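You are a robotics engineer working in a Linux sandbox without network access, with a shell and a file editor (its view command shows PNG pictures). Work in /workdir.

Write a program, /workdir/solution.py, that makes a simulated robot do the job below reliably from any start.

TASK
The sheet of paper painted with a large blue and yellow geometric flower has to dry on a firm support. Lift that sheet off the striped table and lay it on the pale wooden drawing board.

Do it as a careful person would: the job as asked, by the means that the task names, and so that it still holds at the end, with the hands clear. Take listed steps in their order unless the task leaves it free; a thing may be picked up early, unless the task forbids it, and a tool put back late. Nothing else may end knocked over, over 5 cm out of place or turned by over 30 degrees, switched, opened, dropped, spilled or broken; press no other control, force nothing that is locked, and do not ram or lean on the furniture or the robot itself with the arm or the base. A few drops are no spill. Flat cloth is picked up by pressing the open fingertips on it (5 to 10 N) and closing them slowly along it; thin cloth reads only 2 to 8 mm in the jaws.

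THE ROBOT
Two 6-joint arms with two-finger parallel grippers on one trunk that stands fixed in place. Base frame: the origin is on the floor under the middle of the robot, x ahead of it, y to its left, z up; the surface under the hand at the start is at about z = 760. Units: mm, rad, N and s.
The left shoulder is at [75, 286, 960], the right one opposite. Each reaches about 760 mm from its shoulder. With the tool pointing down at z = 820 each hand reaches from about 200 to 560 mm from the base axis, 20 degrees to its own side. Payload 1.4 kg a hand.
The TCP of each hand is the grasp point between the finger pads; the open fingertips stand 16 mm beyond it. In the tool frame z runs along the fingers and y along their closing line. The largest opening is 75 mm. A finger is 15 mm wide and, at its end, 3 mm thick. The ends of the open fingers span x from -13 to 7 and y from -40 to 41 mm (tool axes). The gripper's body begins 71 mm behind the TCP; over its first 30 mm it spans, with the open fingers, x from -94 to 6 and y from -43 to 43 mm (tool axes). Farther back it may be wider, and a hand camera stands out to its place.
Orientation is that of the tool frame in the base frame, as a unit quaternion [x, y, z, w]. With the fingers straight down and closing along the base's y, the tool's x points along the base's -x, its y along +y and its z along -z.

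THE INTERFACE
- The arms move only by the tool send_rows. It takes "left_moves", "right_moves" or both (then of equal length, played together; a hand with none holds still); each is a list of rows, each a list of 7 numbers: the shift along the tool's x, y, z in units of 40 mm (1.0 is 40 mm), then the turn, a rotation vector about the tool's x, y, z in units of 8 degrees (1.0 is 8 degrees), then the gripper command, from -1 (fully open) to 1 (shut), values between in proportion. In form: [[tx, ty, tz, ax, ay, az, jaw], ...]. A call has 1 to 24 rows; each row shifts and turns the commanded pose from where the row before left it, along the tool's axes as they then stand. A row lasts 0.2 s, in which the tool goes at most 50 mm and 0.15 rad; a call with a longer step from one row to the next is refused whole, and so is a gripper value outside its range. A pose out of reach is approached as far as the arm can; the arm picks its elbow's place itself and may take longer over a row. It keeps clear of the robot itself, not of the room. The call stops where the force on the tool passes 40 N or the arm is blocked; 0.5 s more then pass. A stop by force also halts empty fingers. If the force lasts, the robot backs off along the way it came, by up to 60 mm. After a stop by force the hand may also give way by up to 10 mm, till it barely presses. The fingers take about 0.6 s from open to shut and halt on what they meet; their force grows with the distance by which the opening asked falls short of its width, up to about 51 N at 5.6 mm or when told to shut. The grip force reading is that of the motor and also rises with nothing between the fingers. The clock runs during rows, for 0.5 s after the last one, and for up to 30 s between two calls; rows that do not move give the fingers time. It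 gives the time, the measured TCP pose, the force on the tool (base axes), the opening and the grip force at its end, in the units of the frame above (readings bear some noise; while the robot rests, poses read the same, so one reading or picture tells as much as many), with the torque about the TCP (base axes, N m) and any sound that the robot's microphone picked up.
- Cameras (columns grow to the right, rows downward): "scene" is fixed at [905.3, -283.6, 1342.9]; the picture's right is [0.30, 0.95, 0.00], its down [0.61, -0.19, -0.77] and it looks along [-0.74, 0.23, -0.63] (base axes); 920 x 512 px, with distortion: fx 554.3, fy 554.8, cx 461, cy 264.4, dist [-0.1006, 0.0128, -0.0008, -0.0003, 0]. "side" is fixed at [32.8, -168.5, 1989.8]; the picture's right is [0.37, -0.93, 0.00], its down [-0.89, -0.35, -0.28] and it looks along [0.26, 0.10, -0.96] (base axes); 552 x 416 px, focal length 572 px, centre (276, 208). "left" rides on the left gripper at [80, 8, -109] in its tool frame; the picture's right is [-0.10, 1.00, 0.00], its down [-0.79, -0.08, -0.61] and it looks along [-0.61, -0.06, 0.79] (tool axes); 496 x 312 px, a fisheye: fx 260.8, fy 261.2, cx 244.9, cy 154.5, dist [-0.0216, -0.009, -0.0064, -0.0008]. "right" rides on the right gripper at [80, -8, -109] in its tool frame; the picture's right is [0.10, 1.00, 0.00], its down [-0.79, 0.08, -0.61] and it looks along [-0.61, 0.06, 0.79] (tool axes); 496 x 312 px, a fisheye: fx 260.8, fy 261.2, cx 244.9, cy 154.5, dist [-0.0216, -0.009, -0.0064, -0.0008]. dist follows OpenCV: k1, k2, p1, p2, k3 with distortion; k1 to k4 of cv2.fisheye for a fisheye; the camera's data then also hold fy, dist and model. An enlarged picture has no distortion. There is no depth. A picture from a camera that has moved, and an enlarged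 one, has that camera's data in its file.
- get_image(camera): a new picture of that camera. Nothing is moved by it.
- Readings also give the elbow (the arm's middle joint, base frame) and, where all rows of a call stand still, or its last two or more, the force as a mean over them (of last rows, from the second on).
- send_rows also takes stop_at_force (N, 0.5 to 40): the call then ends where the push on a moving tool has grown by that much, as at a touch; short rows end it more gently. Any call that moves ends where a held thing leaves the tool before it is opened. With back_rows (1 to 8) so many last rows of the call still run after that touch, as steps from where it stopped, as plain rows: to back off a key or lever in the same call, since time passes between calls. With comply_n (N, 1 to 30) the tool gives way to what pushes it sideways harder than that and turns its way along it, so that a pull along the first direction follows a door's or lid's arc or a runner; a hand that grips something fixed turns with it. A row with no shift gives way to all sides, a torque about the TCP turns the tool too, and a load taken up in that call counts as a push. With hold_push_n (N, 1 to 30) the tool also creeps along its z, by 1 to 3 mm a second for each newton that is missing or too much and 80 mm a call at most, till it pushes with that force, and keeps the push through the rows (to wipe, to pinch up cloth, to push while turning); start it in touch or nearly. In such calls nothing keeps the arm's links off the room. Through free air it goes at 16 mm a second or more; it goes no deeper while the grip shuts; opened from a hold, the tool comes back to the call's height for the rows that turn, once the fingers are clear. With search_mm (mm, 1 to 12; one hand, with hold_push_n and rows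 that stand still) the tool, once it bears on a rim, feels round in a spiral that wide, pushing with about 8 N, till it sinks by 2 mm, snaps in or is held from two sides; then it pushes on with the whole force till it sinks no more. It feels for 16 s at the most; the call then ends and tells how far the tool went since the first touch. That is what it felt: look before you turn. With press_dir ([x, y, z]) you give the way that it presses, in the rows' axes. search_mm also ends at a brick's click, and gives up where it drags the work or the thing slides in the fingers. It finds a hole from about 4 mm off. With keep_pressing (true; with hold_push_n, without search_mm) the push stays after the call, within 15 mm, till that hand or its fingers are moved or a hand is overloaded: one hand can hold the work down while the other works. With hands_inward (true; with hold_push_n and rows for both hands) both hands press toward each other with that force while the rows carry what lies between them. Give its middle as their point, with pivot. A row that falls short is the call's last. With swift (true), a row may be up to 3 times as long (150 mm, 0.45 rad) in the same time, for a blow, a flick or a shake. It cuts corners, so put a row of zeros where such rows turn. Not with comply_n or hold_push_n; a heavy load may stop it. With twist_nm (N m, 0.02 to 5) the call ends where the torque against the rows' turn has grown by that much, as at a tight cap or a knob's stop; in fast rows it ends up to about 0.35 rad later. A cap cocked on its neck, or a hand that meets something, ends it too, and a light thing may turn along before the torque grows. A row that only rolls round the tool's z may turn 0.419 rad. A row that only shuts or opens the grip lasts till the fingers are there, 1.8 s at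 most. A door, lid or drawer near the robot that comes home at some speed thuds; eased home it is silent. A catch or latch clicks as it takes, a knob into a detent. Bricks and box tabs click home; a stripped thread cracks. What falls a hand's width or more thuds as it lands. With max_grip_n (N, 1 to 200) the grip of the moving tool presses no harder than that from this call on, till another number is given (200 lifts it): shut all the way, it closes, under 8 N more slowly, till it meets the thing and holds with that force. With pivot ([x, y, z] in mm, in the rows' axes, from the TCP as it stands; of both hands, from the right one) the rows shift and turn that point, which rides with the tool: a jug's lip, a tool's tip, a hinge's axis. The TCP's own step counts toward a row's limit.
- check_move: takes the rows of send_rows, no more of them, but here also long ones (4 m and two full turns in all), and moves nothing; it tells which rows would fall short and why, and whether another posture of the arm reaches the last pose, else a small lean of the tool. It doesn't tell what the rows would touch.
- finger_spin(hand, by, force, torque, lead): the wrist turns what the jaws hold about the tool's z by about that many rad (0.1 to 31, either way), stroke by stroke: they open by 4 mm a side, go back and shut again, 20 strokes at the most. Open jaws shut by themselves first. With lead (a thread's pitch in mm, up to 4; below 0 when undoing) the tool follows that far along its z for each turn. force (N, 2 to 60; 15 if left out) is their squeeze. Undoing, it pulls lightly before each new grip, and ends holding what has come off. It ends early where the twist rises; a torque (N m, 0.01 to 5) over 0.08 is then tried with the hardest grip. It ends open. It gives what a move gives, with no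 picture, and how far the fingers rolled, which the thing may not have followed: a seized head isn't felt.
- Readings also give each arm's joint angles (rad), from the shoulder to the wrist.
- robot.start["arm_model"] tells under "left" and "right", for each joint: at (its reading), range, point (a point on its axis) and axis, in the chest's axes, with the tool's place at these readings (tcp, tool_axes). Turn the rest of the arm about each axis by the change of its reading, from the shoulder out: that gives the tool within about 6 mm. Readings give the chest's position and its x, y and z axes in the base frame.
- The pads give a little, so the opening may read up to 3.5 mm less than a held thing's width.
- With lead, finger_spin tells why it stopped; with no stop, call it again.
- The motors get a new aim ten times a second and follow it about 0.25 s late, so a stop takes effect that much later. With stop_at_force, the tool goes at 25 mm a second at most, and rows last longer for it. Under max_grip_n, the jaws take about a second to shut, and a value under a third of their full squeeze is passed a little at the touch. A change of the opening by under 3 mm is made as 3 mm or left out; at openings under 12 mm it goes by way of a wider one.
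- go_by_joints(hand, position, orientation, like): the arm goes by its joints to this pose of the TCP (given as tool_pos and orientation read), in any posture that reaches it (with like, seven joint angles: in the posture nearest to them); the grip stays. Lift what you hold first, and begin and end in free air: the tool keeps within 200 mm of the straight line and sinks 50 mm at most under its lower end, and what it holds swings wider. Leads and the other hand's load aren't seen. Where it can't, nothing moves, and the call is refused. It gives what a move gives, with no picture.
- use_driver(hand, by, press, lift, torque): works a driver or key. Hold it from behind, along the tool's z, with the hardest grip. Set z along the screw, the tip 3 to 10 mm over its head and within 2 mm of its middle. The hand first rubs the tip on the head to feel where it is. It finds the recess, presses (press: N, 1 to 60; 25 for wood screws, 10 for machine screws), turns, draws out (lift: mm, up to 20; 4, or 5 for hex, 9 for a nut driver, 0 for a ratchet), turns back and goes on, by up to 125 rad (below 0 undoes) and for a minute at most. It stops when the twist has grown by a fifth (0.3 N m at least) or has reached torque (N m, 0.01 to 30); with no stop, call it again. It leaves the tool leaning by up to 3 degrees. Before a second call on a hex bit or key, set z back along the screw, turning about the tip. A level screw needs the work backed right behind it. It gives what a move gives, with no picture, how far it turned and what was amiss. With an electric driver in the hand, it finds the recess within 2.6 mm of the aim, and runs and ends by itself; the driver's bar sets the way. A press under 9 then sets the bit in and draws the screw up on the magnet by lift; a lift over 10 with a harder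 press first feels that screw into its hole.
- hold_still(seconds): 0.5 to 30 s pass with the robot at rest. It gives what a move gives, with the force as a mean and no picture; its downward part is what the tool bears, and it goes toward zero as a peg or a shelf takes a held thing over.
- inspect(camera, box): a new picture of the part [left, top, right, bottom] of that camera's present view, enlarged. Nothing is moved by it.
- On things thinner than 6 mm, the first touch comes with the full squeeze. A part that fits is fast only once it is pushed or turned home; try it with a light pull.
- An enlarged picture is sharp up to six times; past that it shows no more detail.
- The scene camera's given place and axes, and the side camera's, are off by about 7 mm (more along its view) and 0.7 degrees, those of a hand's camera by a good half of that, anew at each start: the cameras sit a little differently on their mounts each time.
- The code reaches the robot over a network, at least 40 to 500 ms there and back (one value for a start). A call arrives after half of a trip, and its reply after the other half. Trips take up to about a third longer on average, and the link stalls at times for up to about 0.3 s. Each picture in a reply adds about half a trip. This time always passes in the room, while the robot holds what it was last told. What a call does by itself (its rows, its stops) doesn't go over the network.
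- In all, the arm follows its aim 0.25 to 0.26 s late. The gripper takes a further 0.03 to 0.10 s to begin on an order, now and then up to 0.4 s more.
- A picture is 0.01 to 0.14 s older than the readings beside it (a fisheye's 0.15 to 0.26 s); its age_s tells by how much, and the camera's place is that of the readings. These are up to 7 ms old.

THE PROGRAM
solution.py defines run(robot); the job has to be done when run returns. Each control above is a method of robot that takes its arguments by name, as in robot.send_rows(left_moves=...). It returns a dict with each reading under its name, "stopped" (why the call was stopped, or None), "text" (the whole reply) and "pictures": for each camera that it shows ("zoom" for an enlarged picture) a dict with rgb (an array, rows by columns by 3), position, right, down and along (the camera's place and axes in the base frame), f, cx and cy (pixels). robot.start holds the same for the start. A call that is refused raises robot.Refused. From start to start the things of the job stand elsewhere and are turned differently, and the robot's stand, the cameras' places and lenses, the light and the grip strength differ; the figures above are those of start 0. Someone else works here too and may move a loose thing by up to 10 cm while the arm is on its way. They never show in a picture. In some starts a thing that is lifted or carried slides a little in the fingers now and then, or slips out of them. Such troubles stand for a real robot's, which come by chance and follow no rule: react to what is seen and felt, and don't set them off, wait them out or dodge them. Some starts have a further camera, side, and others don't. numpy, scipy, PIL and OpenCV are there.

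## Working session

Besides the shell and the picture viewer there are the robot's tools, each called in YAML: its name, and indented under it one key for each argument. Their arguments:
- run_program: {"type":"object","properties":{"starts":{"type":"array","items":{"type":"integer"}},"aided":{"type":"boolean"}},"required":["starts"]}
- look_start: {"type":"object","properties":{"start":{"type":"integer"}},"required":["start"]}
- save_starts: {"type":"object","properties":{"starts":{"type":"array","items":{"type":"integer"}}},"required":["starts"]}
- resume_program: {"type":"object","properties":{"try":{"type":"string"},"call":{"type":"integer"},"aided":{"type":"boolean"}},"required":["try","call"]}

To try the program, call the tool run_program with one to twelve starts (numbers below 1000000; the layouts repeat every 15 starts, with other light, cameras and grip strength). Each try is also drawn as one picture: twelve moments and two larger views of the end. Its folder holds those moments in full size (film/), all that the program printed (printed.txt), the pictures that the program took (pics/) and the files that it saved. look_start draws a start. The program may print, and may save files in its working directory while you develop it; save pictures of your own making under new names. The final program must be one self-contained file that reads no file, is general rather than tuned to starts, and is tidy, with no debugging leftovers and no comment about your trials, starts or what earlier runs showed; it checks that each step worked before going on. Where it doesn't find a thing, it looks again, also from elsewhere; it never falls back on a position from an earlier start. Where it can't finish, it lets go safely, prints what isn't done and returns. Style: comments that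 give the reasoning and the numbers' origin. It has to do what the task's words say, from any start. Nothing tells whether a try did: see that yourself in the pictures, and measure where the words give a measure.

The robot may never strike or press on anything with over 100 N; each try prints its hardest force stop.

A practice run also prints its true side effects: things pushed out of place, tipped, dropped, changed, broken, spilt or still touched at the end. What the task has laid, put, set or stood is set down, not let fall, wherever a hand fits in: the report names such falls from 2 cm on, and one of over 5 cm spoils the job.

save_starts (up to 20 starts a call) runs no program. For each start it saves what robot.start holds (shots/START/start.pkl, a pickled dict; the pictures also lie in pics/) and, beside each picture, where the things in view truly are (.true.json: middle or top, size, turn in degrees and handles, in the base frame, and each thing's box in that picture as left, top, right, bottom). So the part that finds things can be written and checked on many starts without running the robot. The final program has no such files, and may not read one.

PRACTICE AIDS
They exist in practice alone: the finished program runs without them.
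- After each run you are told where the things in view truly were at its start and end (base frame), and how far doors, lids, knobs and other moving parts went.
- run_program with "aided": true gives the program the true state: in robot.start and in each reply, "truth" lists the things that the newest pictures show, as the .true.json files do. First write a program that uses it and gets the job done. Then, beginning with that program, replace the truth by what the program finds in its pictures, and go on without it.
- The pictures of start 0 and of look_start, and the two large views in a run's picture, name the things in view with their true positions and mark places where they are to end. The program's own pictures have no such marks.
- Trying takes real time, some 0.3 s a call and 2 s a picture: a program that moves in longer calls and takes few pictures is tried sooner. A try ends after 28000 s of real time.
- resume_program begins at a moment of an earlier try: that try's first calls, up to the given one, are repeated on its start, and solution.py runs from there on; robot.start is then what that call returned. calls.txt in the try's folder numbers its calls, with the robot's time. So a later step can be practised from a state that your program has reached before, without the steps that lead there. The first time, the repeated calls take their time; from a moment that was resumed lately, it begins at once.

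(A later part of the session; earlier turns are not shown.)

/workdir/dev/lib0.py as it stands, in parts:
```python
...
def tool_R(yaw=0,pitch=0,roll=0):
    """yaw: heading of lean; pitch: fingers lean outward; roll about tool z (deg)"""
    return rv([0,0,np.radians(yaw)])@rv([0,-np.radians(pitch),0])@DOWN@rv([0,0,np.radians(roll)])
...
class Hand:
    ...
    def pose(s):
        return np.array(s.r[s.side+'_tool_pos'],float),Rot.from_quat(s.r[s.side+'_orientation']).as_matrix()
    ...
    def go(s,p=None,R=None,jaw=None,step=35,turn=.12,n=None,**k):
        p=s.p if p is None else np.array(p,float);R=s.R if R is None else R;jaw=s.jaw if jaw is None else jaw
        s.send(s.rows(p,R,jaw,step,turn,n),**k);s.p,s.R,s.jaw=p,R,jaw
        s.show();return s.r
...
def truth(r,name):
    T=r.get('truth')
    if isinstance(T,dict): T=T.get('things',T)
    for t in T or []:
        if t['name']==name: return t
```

```bash
cd /workdir; ls runs/002_start7 runs/002_start7/*/; grep -E "^ t|^\{|stopp" runs/002_start7/printed.txt | cut -c1-330; cat runs/002_start7/calls.txt | cut -c1-200; sed -n '/clock: 1[0-9]/,/chest axes/p' runs/002_start7/printed.txt | grep -v left_ | head -70
```

```text
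runs/002_start7:
calls.txt
film
film.png
pics
printed.txt
solution.py

runs/002_start7/film/:
00_0s.png
01_5s.png
02_5s.png
03_12s.png
04_12s.png
05_26s.png
06_26s.png
07_33s.png
08_33s.png
09_39s.png
10_39s.png
11_40s.png

runs/002_start7/pics/:
000_left.json
000_left.png
000_right.json
000_right.png
000_scene.json
000_scene.png
000_side.json
000_side.png
004_right.json
004_right.png
006_zoom.json
006_zoom.png
008_right.json
008_right.png
012_right.json
012_right.png
015_right.json
015_right.png
016_zoom.json
016_zoom.png
018_right.json
018_right.png
019_zoom.json
019_zoom.png
025_right.json
025_right.png
026_zoom.json
026_zoom.png
{'name': 'flower painting', 'centre': [543.0, -70.0, 761.0], 'corners': [[620.0, -150.0, 762.0], [614.0, 15.0, 762.0], [464.0, 12.0, 762.0], [475.0, -156.0, 763.0]], 'top_z': 763.0, 'own_corners': [[464.0, 12.0, 762.0], [475.0, -156.0, 763.0], [620.0, -150.0, 762.0], [614.0, 15.0, 762.0]], 'lies_open': 0.0}
 t 1.4 cmd [319.1 -97.3 923.6] meas [319.2 -97.3 923.6] dR [0. 0. 0.] F [0.4, 1.3, -0.4] T [-0.01, -0.01, -0.01] w 74.9 0.1 stop None []
 t 3.0 cmd [319.1 -97.3 923.6] meas [319.2 -97.3 923.6] dR [0. 0. 0.] F [0.6, 0.5, 1.2] T [-0.02, -0.01, 0.01] w 74.9 0.0 stop None []
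 t 4.9 cmd [484.8 -71.4 894. ] meas [481.9 -69.4 896.9] dR [0.4 0.1 0.1] F [-10.1, -4.5, -2.0] T [0.04, -0.02, -0.03] w 74.9 0.1 stop None []
 t 7.5 cmd [484.8 -71.4 799. ] meas [486.2 -66.6 807.1] dR [ 0.6 -0.5  0. ] F [-0.3, 0.0, 1.4] T [0.0, 0.13, -0.07] w 52.8 0.0 stop None []
 t 9.9 cmd [484.8 -71.4 759. ] meas [484.1 -67.  791.6] dR [0.4 0.  0.1] F [0.2, 0.4, -0.2] T [-0.02, 0.0, -0.02] w 52.8 0.0 stop stopped in row 5 (right hand): the force on the tool changed by as much as was asked; the commanded pose now lies on the row's line, as far along as the tool got []
stopped in row 5 (right hand): the force on the tool changed by as much as was asked; the commanded pose now lies on the row's line, as far along as the tool got
 t 11.7 cmd [484.8 -71.4 759. ] meas [487.3 -66.  786.8] dR [ 0.6 -0.3  0.1] F [-5.0, -2.3, 0.8] T [-0.06, -0.01, -0.04] w 52.8 0.1 stop None []
{'name': 'flower painting', 'centre': [543.0, -70.0, 761.0], 'corners': [[620.0, -150.0, 762.0], [614.0, 15.0, 762.0], [464.0, 12.0, 762.0], [475.0, -156.0, 763.0]], 'top_z': 763.0, 'own_corners': [[464.0, 12.0, 762.0], [475.0, -156.0, 763.0], [620.0, -150.0, 762.0], [614.0, 15.0, 762.0]], 'lies_open': 0.0}
 t 26.4 cmd [484.8 -71.4 759. ] meas [514.6 -53.2 781.6] dR [ 2.6 -3.5  0.3] F [-5.3, -2.5, 10.0] T [-0.09, 0.06, 0.0] w 0.0 12.5 stop None []
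{'name': 'flower painting', 'centre': [569.0, -71.0, 761.0], 'corners': [[644.0, -153.0, 762.0], [643.0, 12.0, 762.0], [493.0, 13.0, 762.0], [499.0, -156.0, 763.0]], 'top_z': 763.0, 'own_corners': [[493.0, 13.0, 762.0], [499.0, -156.0, 763.0], [644.0, -153.0, 762.0], [643.0, 12.0, 762.0]], 'lies_open': 0.0}
 t 29.6 cmd [484.8 -71.4 819. ] meas [496.5 -63.6 795.2] dR [0.1 0.8 0.3] F [-0.2, 0.2, -3.8] T [0.04, -0.02, 0.03] w 0.0 12.3 stop None []
{'name': 'flower painting', 'centre': [556.0, -74.0, 761.0], 'corners': [[638.0, -149.0, 762.0], [621.0, 15.0, 762.0], [472.0, 3.0, 762.0], [494.0, -165.0, 763.0]], 'top_z': 763.0, 'own_corners': [[472.0, 3.0, 762.0], [494.0, -165.0, 763.0], [638.0, -149.0, 762.0], [621.0, 15.0, 762.0]], 'lies_open': 0.0}
 t 32.6 cmd [484.8 -71.4 769. ] meas [509.7 -56.5 782.2] dR [ 1.8 -2.2  0.3] F [-0.4, 1.1, 7.5] T [-0.04, 0.14, -0.01] w 0.0 11.8 stop None []
 t 35.8 cmd [484.8 -71.4 769. ] meas [509.6 -56.1 784.4] dR [ 1.8 -2.2  0.3] F [0.0, 0.0, 0.8] T [0.02, 0.04, -0.01] w 59.8 0.1 stop None []
 t 38.7 cmd [484.8 -71.4 869. ] meas [499.5 -64.1 845.5] dR [0.4 0.7 0.1] F [0.1, 0.6, -1.4] T [0.04, -0.03, 0.02] w 59.8 0.0 stop None []
{'name': 'flower painting', 'centre': [547.0, -52.0, 761.0], 'corners': [[630.0, -126.0, 762.0], [611.0, 38.0, 762.0], [462.0, 23.0, 762.0], [486.0, -144.0, 763.0]], 'top_z': 763.0, 'own_corners': [[462.0, 23.0, 762.0], [486.0, -144.0, 763.0], [630.0, -126.0, 762.0], [611.0, 38.0, 762.0]], 'lies_open': 0.0}
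1 1.4 s send_rows
2 3.0 s send_rows
3 4.9 s send_rows
4 5.3 s get_image
5 5.8 s inspect
6 7.5 s send_rows
7 7.9 s get_image
8 9.9 s send_rows
9 11.7 s send_rows
10 12.1 s get_image
11 26.4 s send_rows
12 26.8 s get_image
13 27.3 s inspect
14 29.6 s send_rows
15 30.0 s get_image
16 30.6 s inspect
17 32.6 s send_rows
18 35.8 s send_rows
19 38.7 s send_rows
20 39.1 s get_image
21 39.7 s inspect
clock: 11.7
right_tool_pos: [487.3, -66.0, 786.8]
right_orientation: [-0.086, 0.98, 0.02, 0.176]
right_ft_force: [-5.0, -2.3, 0.8]
right_mean force: [-6.3, -3.19, 1.23]
right_ft_torque: [-0.06, -0.01, -0.04]
right_grip_width: 52.8
right_gripper_force: 0.1
right_joint angles: [0.51, 0.848, 0.0, 1.4, 0.553, 1.677, 0.318]
right_elbow: [249.9, -193.9, 1135.0]
right joints allow a turn about the tool's z of: [1.745, -2.443]
chest position: [0.2, 0.0, 959.9]
chest axes: [[1.0, 0.0, 0.0], [0.0, 1.0, 0.0], [0.0, 0.0, 1.0]]
```

View /workdir/runs/002_start7/film.png

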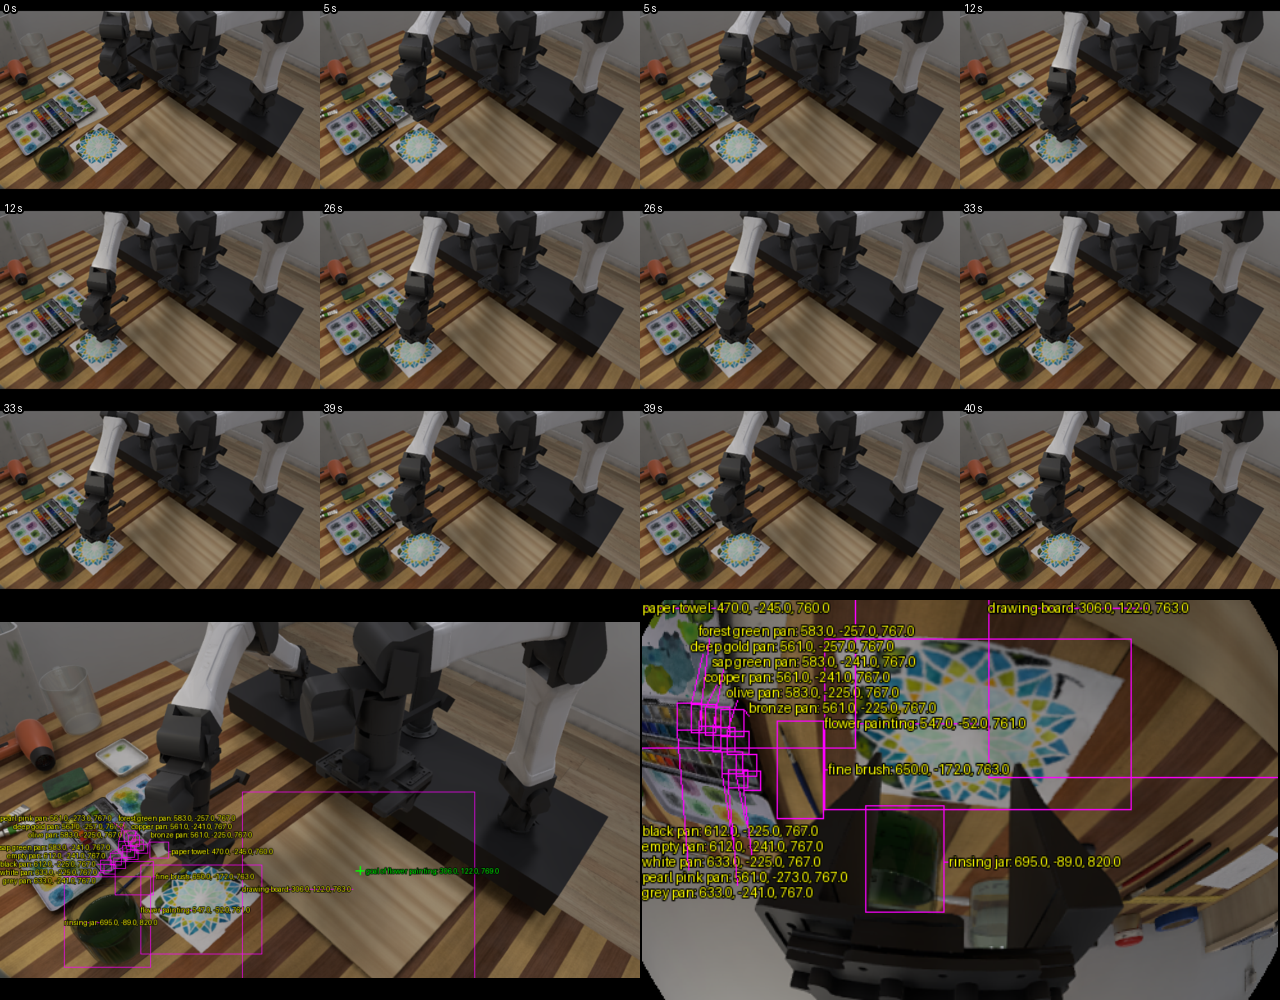

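```bash
cd /workdir; cat > dev/mont.py <<'E'
import sys,glob,cv2,numpy as np,os
def mont(files,out,cols=3,w=660):
    ims=[]
    for f in files:
        im=cv2.imread(f); h=int(w*0.63)
        s=min(w/im.shape[1],h/im.shape[0]); im=cv2.resize(im,None,fx=s,fy=s,interpolation=cv2.INTER_CUBIC if s>1 else cv2.INTER_AREA)
        o=np.zeros((h,w,3),np.uint8); o[:im.shape[0],:im.shape[1]]=im[:h,:w]
        cv2.putText(o,os.path.basename(f)[:-4],(5,18),0,.6,(0,255,0),2); ims.append(o)
    while len(ims)%cols: ims.append(np.zeros_like(ims[0]))
    cv2.imwrite(out,np.vstack([np.hstack(ims[i:i+cols]) for i in range(0,len(ims),cols)]),[1,88])
if __name__=='__main__':
    run=sys.argv[1]; cols=int(sys.argv[2]) if len(sys.argv)>2 else 3; w=int(sys.argv[3]) if len(sys.argv)>3 else 560
    pat=sys.argv[4] if len(sys.argv)>4 else '*'
    fs=[f for f in sorted(glob.glob(f'{run}/pics/{pat}.png')) if not os.path.basename(f).startswith('000')]
    mont(fs,'dev/m.jpg',cols,w)
E
python3 dev/mont.py runs/002_start7
```

```text
(no output)
```

View /workdir/dev/m.jpg

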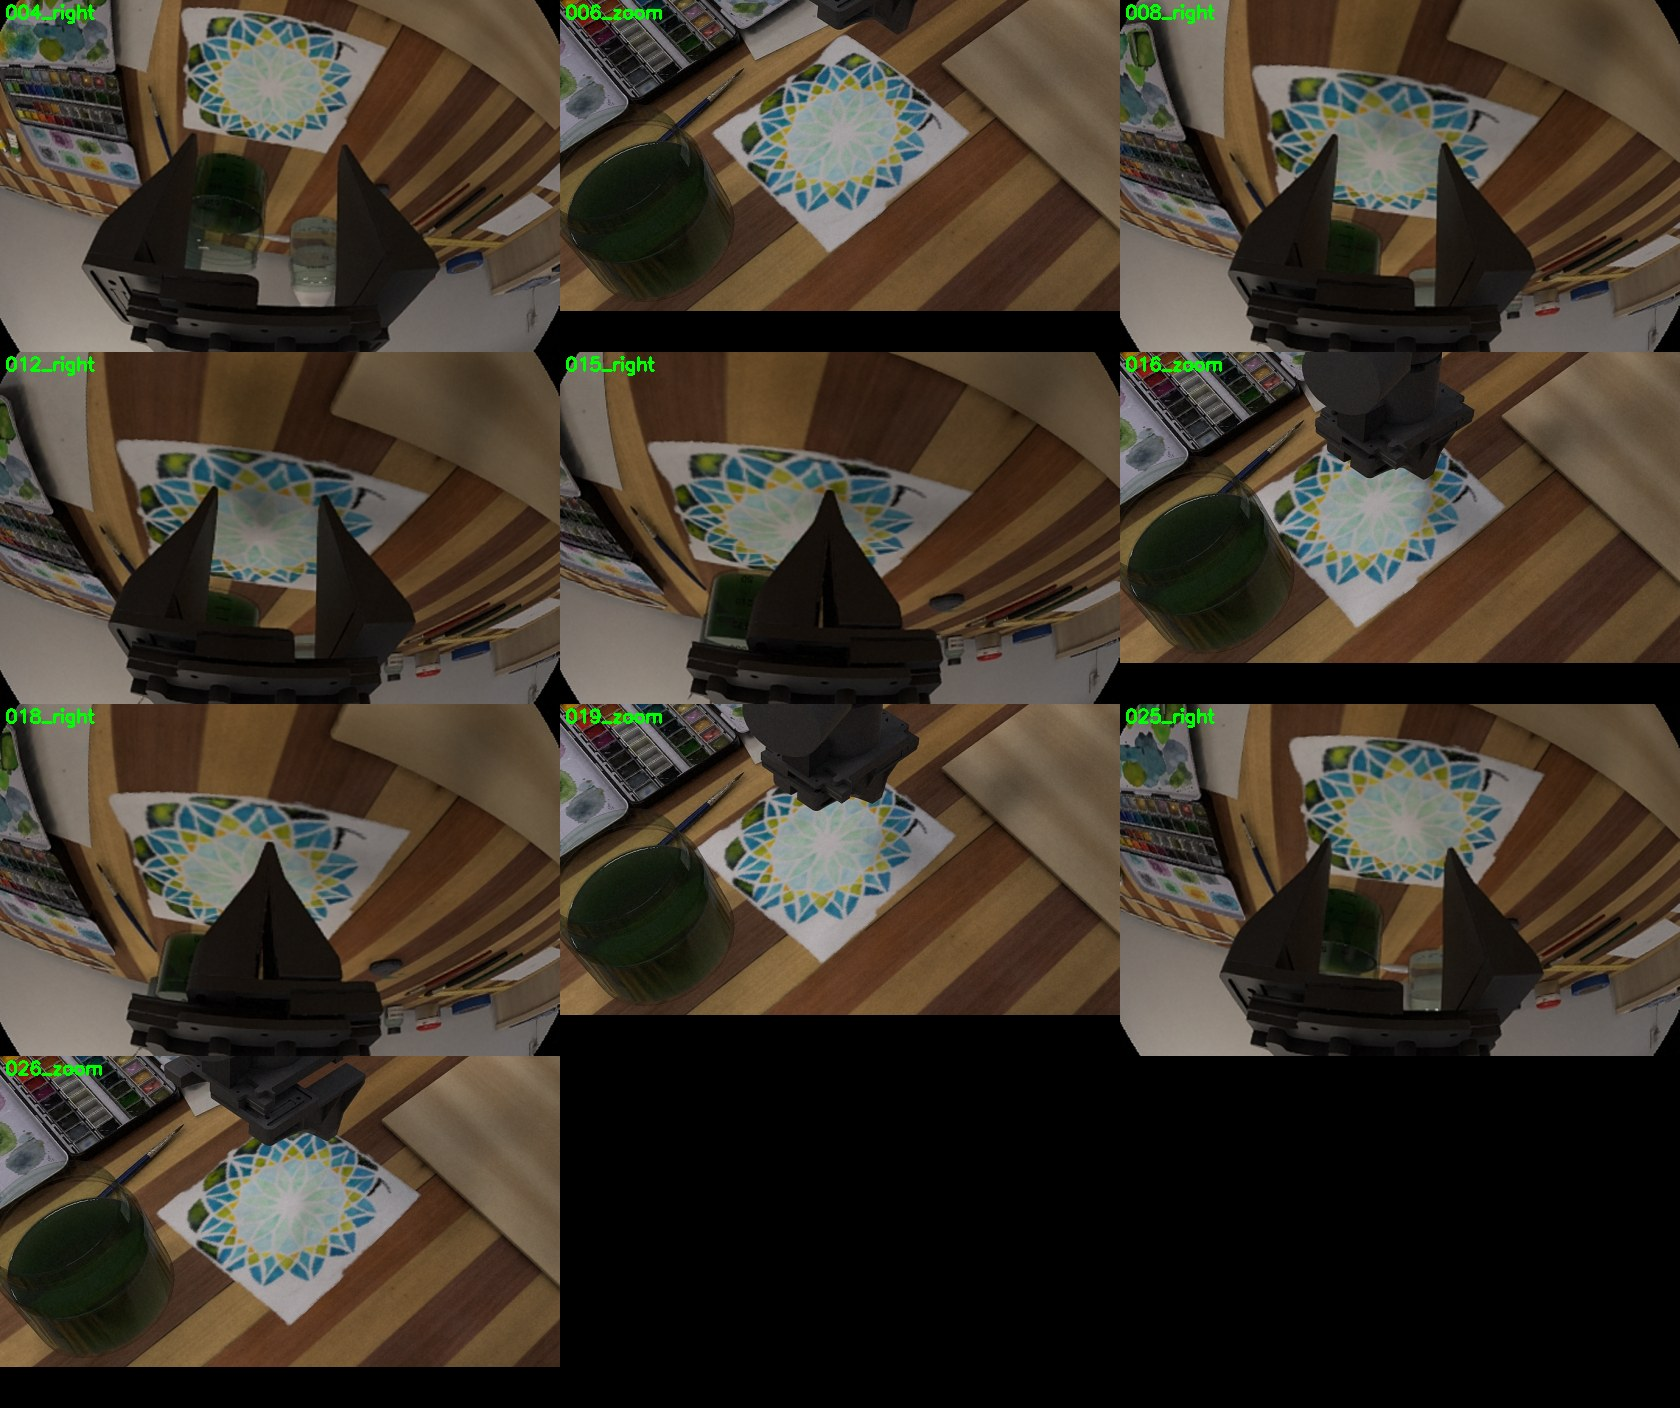

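```bash
cd /workdir; cat > dev/cam.py <<'E'
import numpy as np, cv2, json, pickle
from scipy.spatial.transform import Rotation as Rot
from scipy.optimize import least_squares
def load(path):
    c=json.load(open(path+'.json')); c['rgb']=cv2.imread(path+'.png')[:,:,::-1].copy(); return c
def axes(c): 
    A=np.array([c['right'],c['down'],c['along']],float); u,_,v=np.linalg.svd(A); return u@v
def project(c,P):
    P=np.asarray(P,float); q=(P-np.array(c['position']))@axes(c).T
    x,y,z=q[...,0],q[...,1],q[...,2]
    d=c.get('dist'); m=c.get('model')
    if m=='fisheye':
        r=np.hypot(x,y)+1e-9; t=np.arctan2(r,z); t2=t*t
        s=t*(1+t2*(d[0]+t2*(d[1]+t2*(d[2]+t2*d[3]))))/r; u,v=x*s,y*s; ok=t<1.15
    else:
        ok=z>1; z=np.maximum(z,1); u,v=x/z,y/z
        if d is not None:
            r2=u*u+v*v; ok&=r2<1.5; k=1+r2*(d[0]+r2*(d[1]+r2*d[4]))
            u,v=u*k+2*d[2]*u*v+d[3]*(r2+2*u*u),v*k+d[2]*(r2+2*v*v)+2*d[3]*u*v
    return np.stack([np.where(ok,c['cx']+c['f']*u,-1e4),np.where(ok,c['cy']+c.get('fy',c['f'])*v,-1e4)],-1)
def rays(c,px):
    px=np.asarray(px,float).reshape(-1,1,2); K=np.array([[c['f'],0,c['cx']],[0,c.get('fy',c['f']),c['cy']],[0,0,1]])
    d=c.get('dist')
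    if c.get('model')=='fisheye': n=cv2.fisheye.undistortPoints(px,K,np.array(d,float))
    else: n=cv2.undistortPoints(px,K,None if d is None else np.array(d,float))
    n=n.reshape(-1,2); v=np.c_[n,np.ones(len(n))]@axes(c); return v/np.linalg.norm(v,axis=1)[:,None]
def onplane(c,px,z):
    v=rays(c,px); p=np.array(c['position']); return p+v*((z-p[2])/v[:,2])[:,None]
def top(c,x0,x1,y0,y1,res=1.,z=761):
    X,Y=np.meshgrid(np.arange(x0,x1,res),np.arange(y0,y1,res),indexing='ij')
    uv=project(c,np.stack([X,Y,0*X+z],-1)).astype(np.float32)
    return cv2.remap(c['rgb'],uv[...,0],uv[...,1],cv2.INTER_CUBIC)
def moved(c,d):
    c=dict(c); A=axes(c)@Rot.from_rotvec(d[3:]).as_matrix().T
    c['position']=np.array(c['position'])+d[:3]; c['right'],c['down'],c['along']=A; return c
E
cat > dev/t1.py <<'E'
import sys; sys.path.insert(0,'dev')
from cam import *
ims=[]
for n in ['000_scene','006_zoom','000_side','004_right','008_right','012_right']:
    c=load('runs/002_start7/pics/'+n); t=top(c,420,660,-190,50,.5)
    for p in [[464.0, 12.0], [475.0, -156.0], [620.0, -150.0], [614.0, 15.0]]:
        cv2.circle(t,(int((p[1]+190)*2),int((p[0]-420)*2)),4,(255,0,0),-1)
    ims.append(t)
cv2.imwrite('dev/m.jpg',np.vstack([np.hstack(ims[:3]),np.hstack(ims[3:])])[:,:,::-1])
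E
python3 dev/t1.py
```

```text
(no output)
```

View /workdir/dev/m.jpg

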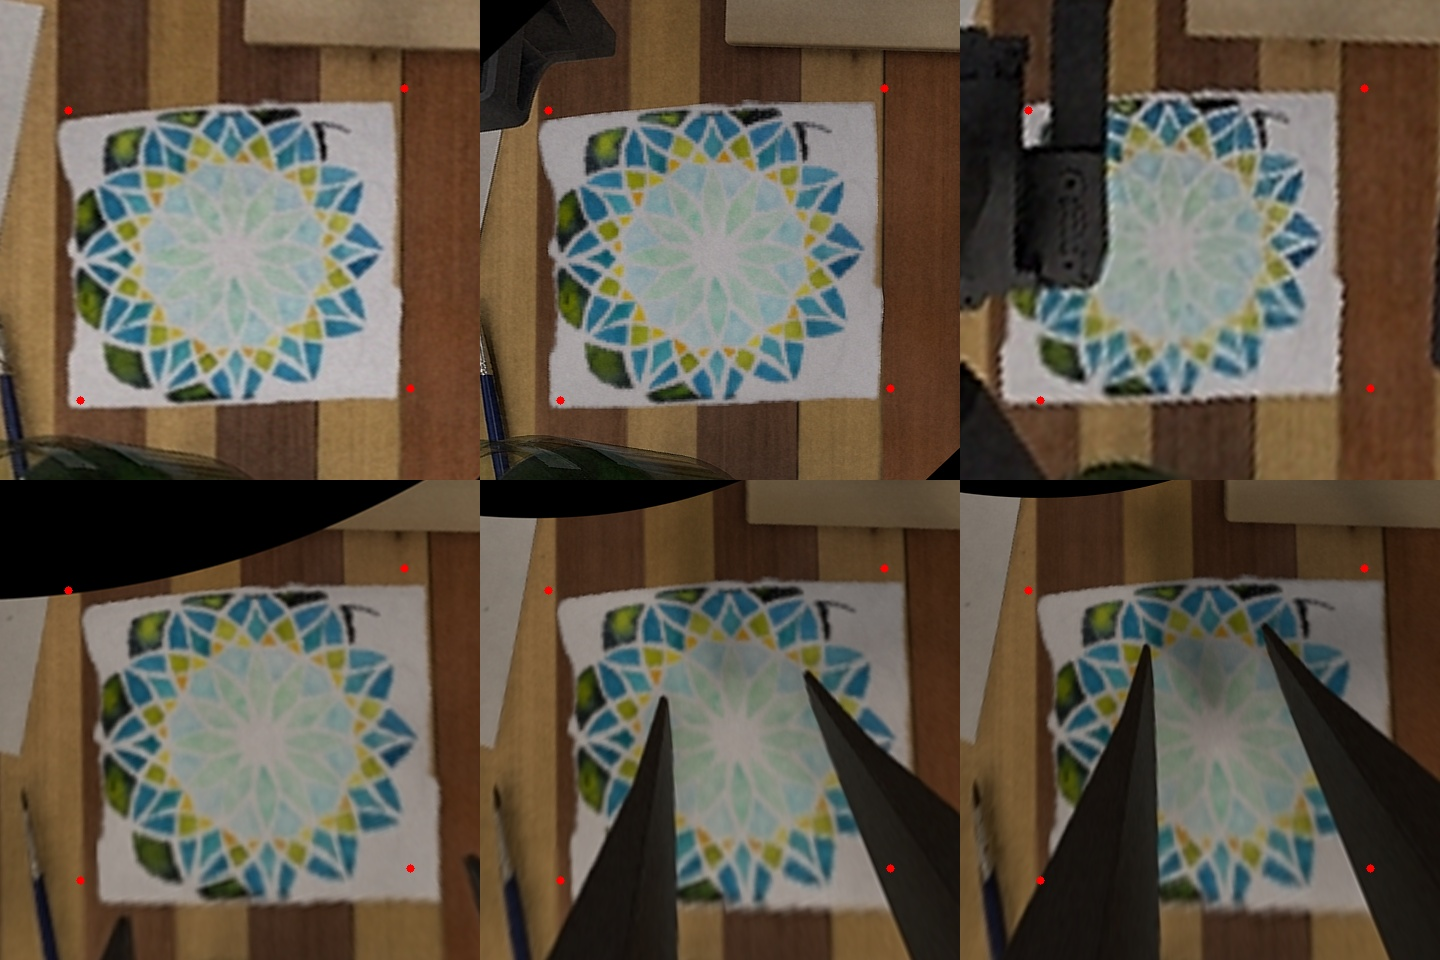

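```bash
cd /workdir; cat > dev/reg.py <<'E'
import sys; sys.path.insert(0,'dev')
from cam import *
def feats(c,box,z=762):
    t=top(c,*box,.5,z); g=cv2.cvtColor(t,cv2.COLOR_RGB2GRAY)
    g=cv2.normalize(g,None,0,255,cv2.NORM_MINMAX)
    k,d=cv2.SIFT_create(contrastThreshold=.02).detectAndCompute(g,None)
    p=np.array([x.pt for x in k]); return np.c_[box[0]+p[:,1]/2,box[2]+p[:,0]/2,np.full(len(p),z)],d,np.array([x.angle for x in k])
def register(ref,c,box):
    P,d,a=ref; Q,e,b=feats(c,box)
    D=np.linalg.norm(d[None]-e[:,None],axis=2)
    D[np.abs((a[None]-b[:,None]+180)%360-180)>20]=1e9
    j=D.argmin(1); s=np.sort(D,1); ok=s[:,0]<.85*s[:,1]
    A,B=P[j[ok]],Q[ok]
    H,m=cv2.findHomography(A[:,:2],B[:,:2],cv2.RANSAC,1.2); m=m.ravel()>0
    uv=project(c,B[m])
    r=least_squares(lambda x:(project(moved(c,x),A[m])-uv).ravel(),np.zeros(6),loss='soft_l1',f_scale=.5,x_scale=[1,1,1,.005,.005,.005])
    return r.x,m.sum(),np.sqrt(np.mean(r.fun**2))
CAMP=np.array([80,-8,-109.])
CAMA=np.array([[.10,1,0],[-.79,.08,-.61],[-.61,.06,.79]])
def toolpose(c,start,side='right'):
    c0=start['pictures'][side]; R0=Rot.from_quat(start[side+'_orientation']).as_matrix(); p0=np.array(start[side+'_tool_pos'])
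    M=axes(c0)@R0; t=R0.T@(np.array(c0['position'])-p0)
    R=axes(c).T@M; return np.array(c['position'])-R@t,R
if __name__=='__main__':
    run=sys.argv[1]; st=pickle.load(open(f'shots/{sys.argv[2]}/start.pkl','rb'))
    box=(420,700,-190,50); ref=feats(load(f'{run}/pics/{sys.argv[3]}'),box)
    import glob
    for f in sorted(glob.glob(f'{run}/pics/*right.png')):
        c=load(f[:-4])
        try: x,n,e=register(ref,c,box)
        except Exception as ex: print(f,'fail'); continue
        p,R=toolpose(c,st); p2,R2=toolpose(moved(c,x),st)
        print(f[-13:],n,round(e,2),'read',p.round(1),'true',p2.round(1),'err deg',np.degrees(x[3:]).round(1),'y-axis slope read/true',np.degrees(np.arcsin([R[2,1],R2[2,1]])).round(1),'tip z',(p2+R2@[7,0,16])[2].round(1))
E
python3 dev/reg.py runs/002_start7 7 006_zoom
```

```text
000_right.png 127 0.23 read [319.1 -97.3 923.6] true [ 329.5 -102.4  926.6] err deg [-3.1  1.2 -1.3] y-axis slope read/true [ 0.7 -2.4] tip z 910.7
004_right.png 333 0.32 read [482.  -68.9 897. ] true [486.7 -74.2 895.9] err deg [-2.3  1.9 -1.3] y-axis slope read/true [ 0.5 -1.5] tip z 878.5
008_right.png 228 0.42 read [486.4 -66.5 807. ] true [491.3 -72.6 806. ] err deg [-2.4  1.7 -1.3] y-axis slope read/true [ 0.5 -1.5] tip z 788.6
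012_right.png 150 0.44 read [487.3 -65.7 785.8] true [492.8 -72.  785. ] err deg [-2.5  1.4 -1.3] y-axis slope read/true [ 0.5 -1.8] tip z 767.6
015_right.png 201 0.41 read [514.5 -53.1 781.4] true [493.1 -59.8 781.6] err deg [-2.2  1.5 -0. ] y-axis slope read/true [1.9 0. ] tip z 764.1
018_right.png 228 0.41 read [496.8 -63.6 795. ] true [488.9 -61.5 792.8] err deg [-2.2  1.7 -5. ] y-axis slope read/true [ 0.3 -1.6] tip z 775.5
025_right.png 303 0.33 read [499.3 -64.1 845.4] true [498.7 -83.2 843. ] err deg [-2.3  2.  -5.9] y-axis slope read/true [ 0.5 -1.5] tip z 825.7
```

```bash
cd /workdir; cat > dev/e2.py <<'E'
def unit(v): return v/np.linalg.norm(v)
def servo(H,p,R=None,k=3):
    H.go(p,R)
    for i in range(k):
        e=p-H.pose()[0]
        if np.linalg.norm(e)<1.5: break
        H.go(H.p+e)
def pic(robot,t):
    r=robot.get_image(camera='right'); P=truth(r,'flower painting'); print('##',t,P and (P['centre'],P['own_corners'],P['top_z'],P['lies_open'])); return P
def attempt(robot,H,g,yaw,pitch,jaw,depth,name):
    print('=====',name,g)
    R=tool_R(yaw,pitch,0)
    tip=lambda p:p-R@np.array([7,0,16.])
    H.go(tip(g+[0,0,50]),R,jaw=jaw)
    servo(H,tip(g+[0,0,14]))
    p=H.p.copy()
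    for d in np.arange(15,depth+1,10): H.go(p-[0,0,d],n=4)
    pic(robot,'pressed')
    for j in (jaw+(1-jaw)*.33,jaw+(1-jaw)*.66,1):
        H.go(jaw=j,n=8); pic(robot,'closing')
    robot.inspect(camera='scene',box=[170,300,400,500])
    H.go(p+[0,0,40],step=10)
    P=pic(robot,'lifted'); robot.inspect(camera='scene',box=[170,300,400,500])
    H.go(p,step=10); H.go(jaw=-1,n=8); H.go(p+[0,0,60])
    return pic(robot,'released')
def run(robot):
    H=Hand(robot,'right')
    P=truth(robot.start,'flower painting')
    C=np.array(P['own_corners']); C[:,2]=760
    u=unit(C[0]-C[1]); n=np.array([u[1],-u[0],0]); yaw=np.degrees(np.arctan2(n[1],n[0]))
    P=attempt(robot,H,(C[0]+C[1])/2+n*4,yaw,20,-1,55,'along near edge')
    C=np.array(P['own_corners']); C[:,2]=760
    u=unit(C[0]-C[1]); n=np.array([u[1],-u[0],0]); yaw=np.degrees(np.arctan2(n[1],n[0]))
    P=attempt(robot,H,C[0]+n*30-u*20,yaw,20,-1,45,'across left edge')
E
cat dev/lib0.py dev/e2.py > solution.py
```

```text
(no output)
```

run_program:
  starts: [7]
  aided: true

```text
start 7: the program ran to its end; ended at 80 s after 49 calls; force stops 0; side effects: none; picture: runs/003_start7/film.png
truly, at the start (base frame, mm): flower painting middle [543.0, -70.0, 761.0], its own corners [[464.0, 12.0, 762.0], [475.0, -156.0, 763.0], [620.0, -150.0, 762.0], [614.0, 15.0, 762.0]], 0% lying open; drawing board middle [306.0, 122.0, 763.0], turned 88.0 degrees; paper towel middle [470.0, -245.0, 760.0], its own corners [[417.0, -164.0, 761.0], [390.0, -301.0, 760.0], [523.0, -327.0, 760.0], [549.0, -189.0, 761.0]], 0% lying open; mixing flap middle [490.0, -315.0, 772.0], turned to 180.0 degrees (shut 0.0, open 180.0); bronze pan middle [561.0, -225.0, 767.0], turned -90.0 degrees; copper pan middle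 [561.0, -241.0, 767.0], turned -90.0 degrees; deep gold pan middle [561.0, -257.0, 767.0], turned -90.0 degrees; olive pan middle [583.0, -225.0, 767.0], turned -90.0 degrees; pearl pink pan middle [561.0, -273.0, 767.0], turned -90.0 degrees; sap green pan middle [583.0, -241.0, 767.0], turned -90.0 degrees; pale gold pan middle [561.0, -289.0, 767.0], turned -90.0 degrees; forest green pan middle [583.0, -257.0, 767.0], turned -90.0 degrees; indigo pan middle [583.0, -273.0, 767.0], turned -90.0 degrees; bright gold pan middle [561.0, -305.0, 767.0], turned -90.0 degrees; black pan middle [612.0, -225.0, 767.0], turned -90.0 degrees; viridian pan middle [583.0, -289.0, 767.0], turned -90.0 degrees
truly, at the end (base frame, mm): flower painting middle [566.0, -43.0, 764.0], its own corners [[503.0, 51.0, 761.0], [483.0, -113.0, 762.0], [627.0, -135.0, 760.0], [651.0, 28.0, 761.0]], 0% lying open; drawing board middle [306.0, 122.0, 763.0], turned 88.0 degrees; rinsing jar middle [695.0, -89.0, 820.0], turned -86.0 degrees; kneaded eraser middle [664.0, 108.0, 766.0]; fine brush middle [650.0, -172.0, 763.0], turned -170.0 degrees; bronze pan middle [561.0, -225.0, 767.0], turned -90.0 degrees; olive pan middle [583.0, -225.0, 767.0], turned -90.0 degrees; black pan middle [612.0, -225.0, 767.0], turned -90.0 degrees; copper pan middle [561.0, -241.0, 767.0], turned -90.0 degrees; sap green pan middle [583.0, -241.0, 767.0], turned -90.0 degrees; paper towel middle [470.0, -245.0, 760.0], its own corners [[417.0, -164.0, 761.0], [390.0, -301.0, 760.0], [523.0, -327.0, 760.0], [549.0, -189.0, 761.0]], 0% lying open; white pan middle [633.0, -225.0, 767.0], turned -90.0 degrees; empty pan middle [612.0, -241.0, 767.0], turned -90.0 degrees; deep gold pan middle [561.0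, -257.0, 767.0], turned -90.0 degrees; forest green pan middle [583.0, -257.0, 767.0], turned -90.0 degrees; grey pan middle [633.0, -241.0, 767.0], turned -90.0 degrees
truly, parts that move: mixing flap turns from 0 (shut) to 180 (open) degrees: 180 at the start, 180 to 180 on the way, 180 at the end
cmd [499.2 -12.  730.4] meas [519.4   3.  790.3] dR [ 2.9 -5.5  0.3] F [-3.5, -2.8, 0.8] T [0.0, 0.03, 0.02] w 74.9 0.0 stop None []
 t 50.5 cmd [499.2 -12.  720.4] meas [521.2   3.9 784.8] dR [ 3.1 -5.7  0.2] F [-2.7, -1.3, 3.2] T [-0.03, 0.09, 0.02] w 74.9 0.1 stop None []
 t 52.1 cmd [499.2 -12.  710.4] meas [524.3   5.1 784.2] dR [ 3.2 -6.4  0.2] F [-6.5, -4.6, 6.0] T [-0.13, 0.13, -0.01] w 74.9 0.1 stop None []
 t 53.9 cmd [499.2 -12.  700.4] meas [526.6   5.7 783.4] dR [ 3.2 -7.1  0.1] F [-6.0, -3.5, 8.0] T [-0.29, 0.11, -0.06] w 74.9 0.0 stop None []
## pressed ([567.0, -61.0, 763.0], [[491.0, 22.0, 769.0], [497.0, -145.0, 767.0], [641.0, -144.0, 767.0], [641.0, 21.0, 768.0]], 769.0, 0.0)
 t 57.5 cmd [499.2 -12.  700.4] meas [533.5   9.6 786.8] dR [ 3.7 -8.8  0.2] F [1.2, 1.1, 0.9] T [-0.06, 0.03, 0.0] w 52.2 0.3 stop stopped in row 7 (right hand): the held thing left the tool; the commanded pose is now the measured one []
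## closing ([570.0, -61.0, 762.0], [[504.0, 30.0, 766.0], [490.0, -136.0, 762.0], [635.0, -152.0, 761.0], [653.0, 13.0, 761.0]], 769.0, 0.0)
 t 65.8 cmd [499.2 -12.  700.4] meas [534.2   9.7 786.5] dR [ 3.9 -8.9  0.1] F [3.3, 2.8, 0.5] T [-0.1, 0.07, 0.02] w 25.3 0.3 stop None []
## closing ([571.0, -53.0, 762.0], [[505.0, 39.0, 764.0], [490.0, -127.0, 762.0], [634.0, -144.0, 761.0], [654.0, 20.0, 761.0]], 769.0, 0.0)
 t 68.8 cmd [499.2 -12.  700.4] meas [534.2   9.4 786.4] dR [ 3.9 -8.9  0.1] F [2.9, 2.2, 0.0] T [-0.08, 0.03, -0.02] w 0.0 42.9 stop None []
## closing ([569.0, -41.0, 762.0], [[507.0, 54.0, 763.0], [485.0, -111.0, 762.0], [628.0, -135.0, 761.0], [655.0, 28.0, 761.0]], 769.0, 0.0)
 t 72.7 cmd [499.2 -12.  785.4] meas [518.8   0.9 856.9] dR [ 2.9 -7.6  0.2] F [1.8, 0.7, -1.9] T [0.02, -0.07, 0.06] w 0.0 42.7 stop None []
## lifted ([566.0, -43.0, 764.0], [[503.0, 51.0, 761.0], [483.0, -113.0, 762.0], [627.0, -135.0, 760.0], [651.0, 28.0, 761.0]], 772.0, 0.0)
 t 75.5 cmd [499.2 -12.  745.4] meas [528.4   7.6 837.8] dR [ 4.  -9.1  0.2] F [3.0, 1.8, 2.9] T [-0.07, 0.04, 0.0] w 0.0 42.9 stop None []
 t 78.2 cmd [499.2 -12.  745.4] meas [527.2   6.7 833.4] dR [ 4.1 -9.   0.2] F [-0.6, 0.0, 1.4] T [-0.02, 0.02, -0.03] w 74.9 0.0 stop None []
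 t 79.6 cmd [499.2 -12.  805.4] meas [516.4   0.  877.4] dR [ 3.2 -7.6  0.3] F [-2.9, -3.7, -2.1] T [0.02, -0.07, 0.03] w 74.9 0.1 stop None []
## released ([566.0, -43.0, 764.0], [[503.0, 51.0, 761.0], [483.0, -113.0, 762.0], [627.0, -135.0, 760.0], [651.0, 28.0, 761.0]], 772.0, 0.0)
```

```bash
cd /workdir; cut -c1-260 runs/003_start7/printed.txt | head -36; python3 dev/mont.py runs/003_start7 4 480
```

```text
===== along near edge [473.49145321 -71.73865485 760.        ]
 t 2.0 cmd [474.6 -71.7 827.4] meas [471.7 -69.5 831. ] dR [ 0.3  0.2 -0.1] F [-4.6, -1.9, 0.7] T [0.02, 0.07, -0.05] w 74.9 0.1 stop None []
 t 3.4 cmd [474.6 -71.7 791.4] meas [476.  -66.8 799.4] dR [ 0.6 -0.5 -0. ] F [1.7, 1.5, 1.6] T [0.0, 0.09, -0.02] w 74.9 0.1 stop None []
 t 4.5 cmd [473.2 -76.5 783.5] meas [473.5 -72.2 789.9] dR [ 0.5 -0.4  0.1] F [0.8, 0.8, 0.7] T [0.01, 0.05, -0.01] w 74.9 0.0 stop None []
 t 5.7 cmd [474.3 -76.  785. ] meas [473.5 -72.6 789.5] dR [ 0.5 -0.3  0.1] F [-3.6, -1.3, 0.0] T [0.05, -0.02, -0.05] w 74.9 0.1 stop None []
 t 6.8 cmd [475.4 -75.1 786.9] meas [474.5 -72.1 790.8] dR [ 0.4 -0.3  0. ] F [-4.5, -3.1, 0.7] T [0.05, 0.0, -0.03] w 74.9 0.0 stop None []
 t 8.6 cmd [475.4 -75.1 771.9] meas [477.6 -70.2 783.8] dR [ 0.7 -0.8 -0. ] F [0.3, -0.4, 3.2] T [0.02, 0.07, 0.02] w 74.9 0.0 stop None []
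 t 10.3 cmd [475.4 -75.1 761.9] meas [481.  -68.2 782.6] dR [ 1.2 -1.6  0.1] F [-1.1, -0.5, 6.3] T [0.04, 0.08, -0.01] w 74.9 0.0 stop None []
 t 12.0 cmd [475.4 -75.1 751.9] meas [485.1 -65.6 781.9] dR [ 1.8 -2.6  0.2] F [-1.1, 0.2, 9.2] T [0.13, 0.14, 0.01] w 74.9 0.1 stop None []
 t 13.7 cmd [475.4 -75.1 741.9] meas [488.8 -62.8 781.2] dR [ 2.6 -3.5  0.2] F [-2.8, -1.9, 12.1] T [0.14, 0.14, -0.01] w 74.9 0.0 stop None []
 t 15.5 cmd [475.4 -75.1 731.9] meas [490.3 -62.5 780.1] dR [ 2.7 -3.7  0.2] F [-7.1, -4.1, 16.3] T [-0.07, 0.23, -0.05] w 74.9 0.1 stop None []
## pressed ([558.0, -62.0, 761.0], [[481.0, 22.0, 761.0], [489.0, -147.0, 762.0], [634.0, -143.0, 761.0], [631.0, 22.0, 762.0]], 762.0, 0.0)
 t 19.2 cmd [475.4 -75.1 731.9] meas [498.5 -59.6 786.4] dR [ 2.8 -5.8  0.3] F [0.1, 0.3, 0.2] T [-0.01, -0.01, 0.03] w 49.6 0.1 stop stopped in row 8 (right hand): the held thing left the tool; the commanded pose is now the measured one []
## closing ([566.0, -61.0, 764.0], [[488.0, 20.0, 761.0], [495.0, -144.0, 762.0], [640.0, -143.0, 760.0], [638.0, 22.0, 761.0]], 773.0, 0.0)
 t 22.9 cmd [475.4 -75.1 731.9] meas [499.5 -58.5 785.7] dR [ 3.1 -6.3  0.4] F [1.6, 0.6, 2.0] T [-0.02, 0.1, -0.01] w 24.6 1.0 stop None []
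## closing ([568.0, -60.0, 763.0], [[492.0, 24.0, 771.0], [496.0, -142.0, 772.0], [641.0, -143.0, 767.0], [642.0, 22.0, 766.0]], 772.0, 0.0)
 t 29.0 cmd [475.4 -75.1 731.9] meas [500.6 -58.3 787.1] dR [ 3.  -6.3  0.2] F [-0.8, 0.4, 1.3] T [-0.02, 0.02, 0.01] w 0.0 42.3 stop None []
## closing ([568.0, -60.0, 762.0], [[493.0, 24.0, 770.0], [497.0, -142.0, 771.0], [642.0, -143.0, 764.0], [643.0, 22.0, 762.0]], 771.0, 0.0)
 t 33.1 cmd [475.4 -75.1 826.9] meas [485.5 -66.7 865. ] dR [ 2.1 -4.4  0.4] F [4.8, 2.4, -2.3] T [0.01, -0.04, 0.06] w 0.0 43.3 stop None []
## lifted ([563.0, -61.0, 764.0], [[485.0, 20.0, 761.0], [493.0, -145.0, 762.0], [638.0, -143.0, 760.0], [635.0, 22.0, 761.0]], 772.0, 0.0)
 t 36.0 cmd [475.4 -75.1 786.9] meas [493.1 -62.4 842.3] dR [ 3.  -5.9  0.4] F [-0.7, 0.2, 1.2] T [-0.03, 0.02, 0.01] w 0.0 44.0 stop None []
 t 38.7 cmd [475.4 -75.1 786.9] meas [492.4 -62.6 840.1] dR [ 2.8 -5.8  0.4] F [-0.1, -0.5, 1.0] T [-0.01, -0.02, 0.01] w 74.9 0.1 stop None []
 t 39.9 cmd [475.4 -75.1 846.9] meas [484.  -68.  886.7] dR [ 2.2 -4.7  0.5] F [-5.2, -3.3, -2.8] T [0.05, -0.05, 0.0] w 74.9 0.0 stop None []
## released ([563.0, -61.0, 764.0], [[485.0, 20.0, 761.0], [493.0, -145.0, 762.0], [638.0, -143.0, 760.0], [635.0, 22.0, 761.0]], 772.0, 0.0)
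===== across left edge [515.93335954   1.47630524 760.        ]
 t 42.0 cmd [517.    1.5 827.4] meas [532.   12.1 890.5] dR [ 3.7 -6.4  0.5] F [-11.8, -9.4, -2.3] T [0.1, -0.03, 0.08] w 74.9 0.0 stop None []
 t 43.3 cmd [517.    1.5 791.4] meas [530.5  11.4 847.2] dR [ 2.5 -4.8  0.3] F [-3.5, -3.8, -1.5] T [0.01, 0.06, 0.06] w 74.9 0.0 stop None []
 t 44.7 cmd [503.6  -8.3 735.7] meas [523.3   6.1 785.6] dR [ 2.5 -4.8  0.3] F [10.8, 7.1, 0.9] T [-0.12, 0.1, 0.0] w 74.9 0.1 stop None []
 t 45.9 cmd [497.3 -12.9 741.5] meas [5.152e+02 6.000e-01 7.875e+02] dR [ 2.3 -4.6  0.4] F [8.8, 5.8, -0.7] T [-0.05, 0.06, 0.01] w 74.9 0.1 stop None []
 t 47.1 cmd [499.2 -12.  745.4] meas [5.151e+02 4.000e-01 7.895e+02] dR [ 2.2 -4.4  0.4] F [-0.1, -0.3, -1.9] T [0.04, 0.03, 0.0] w 74.9 0.0 stop None []
 t 48.8 cmd [499.2 -12.  730.4] meas [519.4   3.  790.3] dR [ 2.9 -5.5  0.3] F [-3.5, -2.8, 0.8] T [0.0, 0.03, 0.02] w 74.9 0.0 stop None []
 t 50.5 cmd [499.2 -12.  720.4] meas [521.2   3.9 784.8] dR [ 3.1 -5.7  0.2] F [-2.7, -1.3, 3.2] T [-0.03, 0.09, 0.02] w 74.9 0.1 stop None []
 t 52.1 cmd [499.2 -12.  710.4] meas [524.3   5.1 784.2] dR [ 3.2 -6.4  0.2] F [-6.5, -4.6, 6.0] T [-0.13, 0.13, -0.01] w 74.9 0.1 stop None []
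 t 53.9 cmd [499.2 -12.  700.4] meas [526.6   5.7 783.4] dR [ 3.2 -7.1  0.1] F [-6.0, -3.5, 8.0] T [-0.29, 0.11, -0.06] w 74.9 0.0 stop None []
## pressed ([567.0, -61.0, 763.0], [[491.0, 22.0, 769.0], [497.0, -145.0, 767.0], [641.0, -144.0, 767.0], [641.0, 21.0, 768.0]], 769.0, 0.0)
 t 57.5 cmd [499.2 -12.  700.4] meas [533.5   9.6 786.8] dR [ 3.7 -8.8  0.2] F [1.2, 1.1, 0.9] T [-0.06, 0.03, 0.0] w 52.2 0.3 stop stopped in row 7 (right hand): the held thing left the tool; the commanded pose is now the measured one []
```

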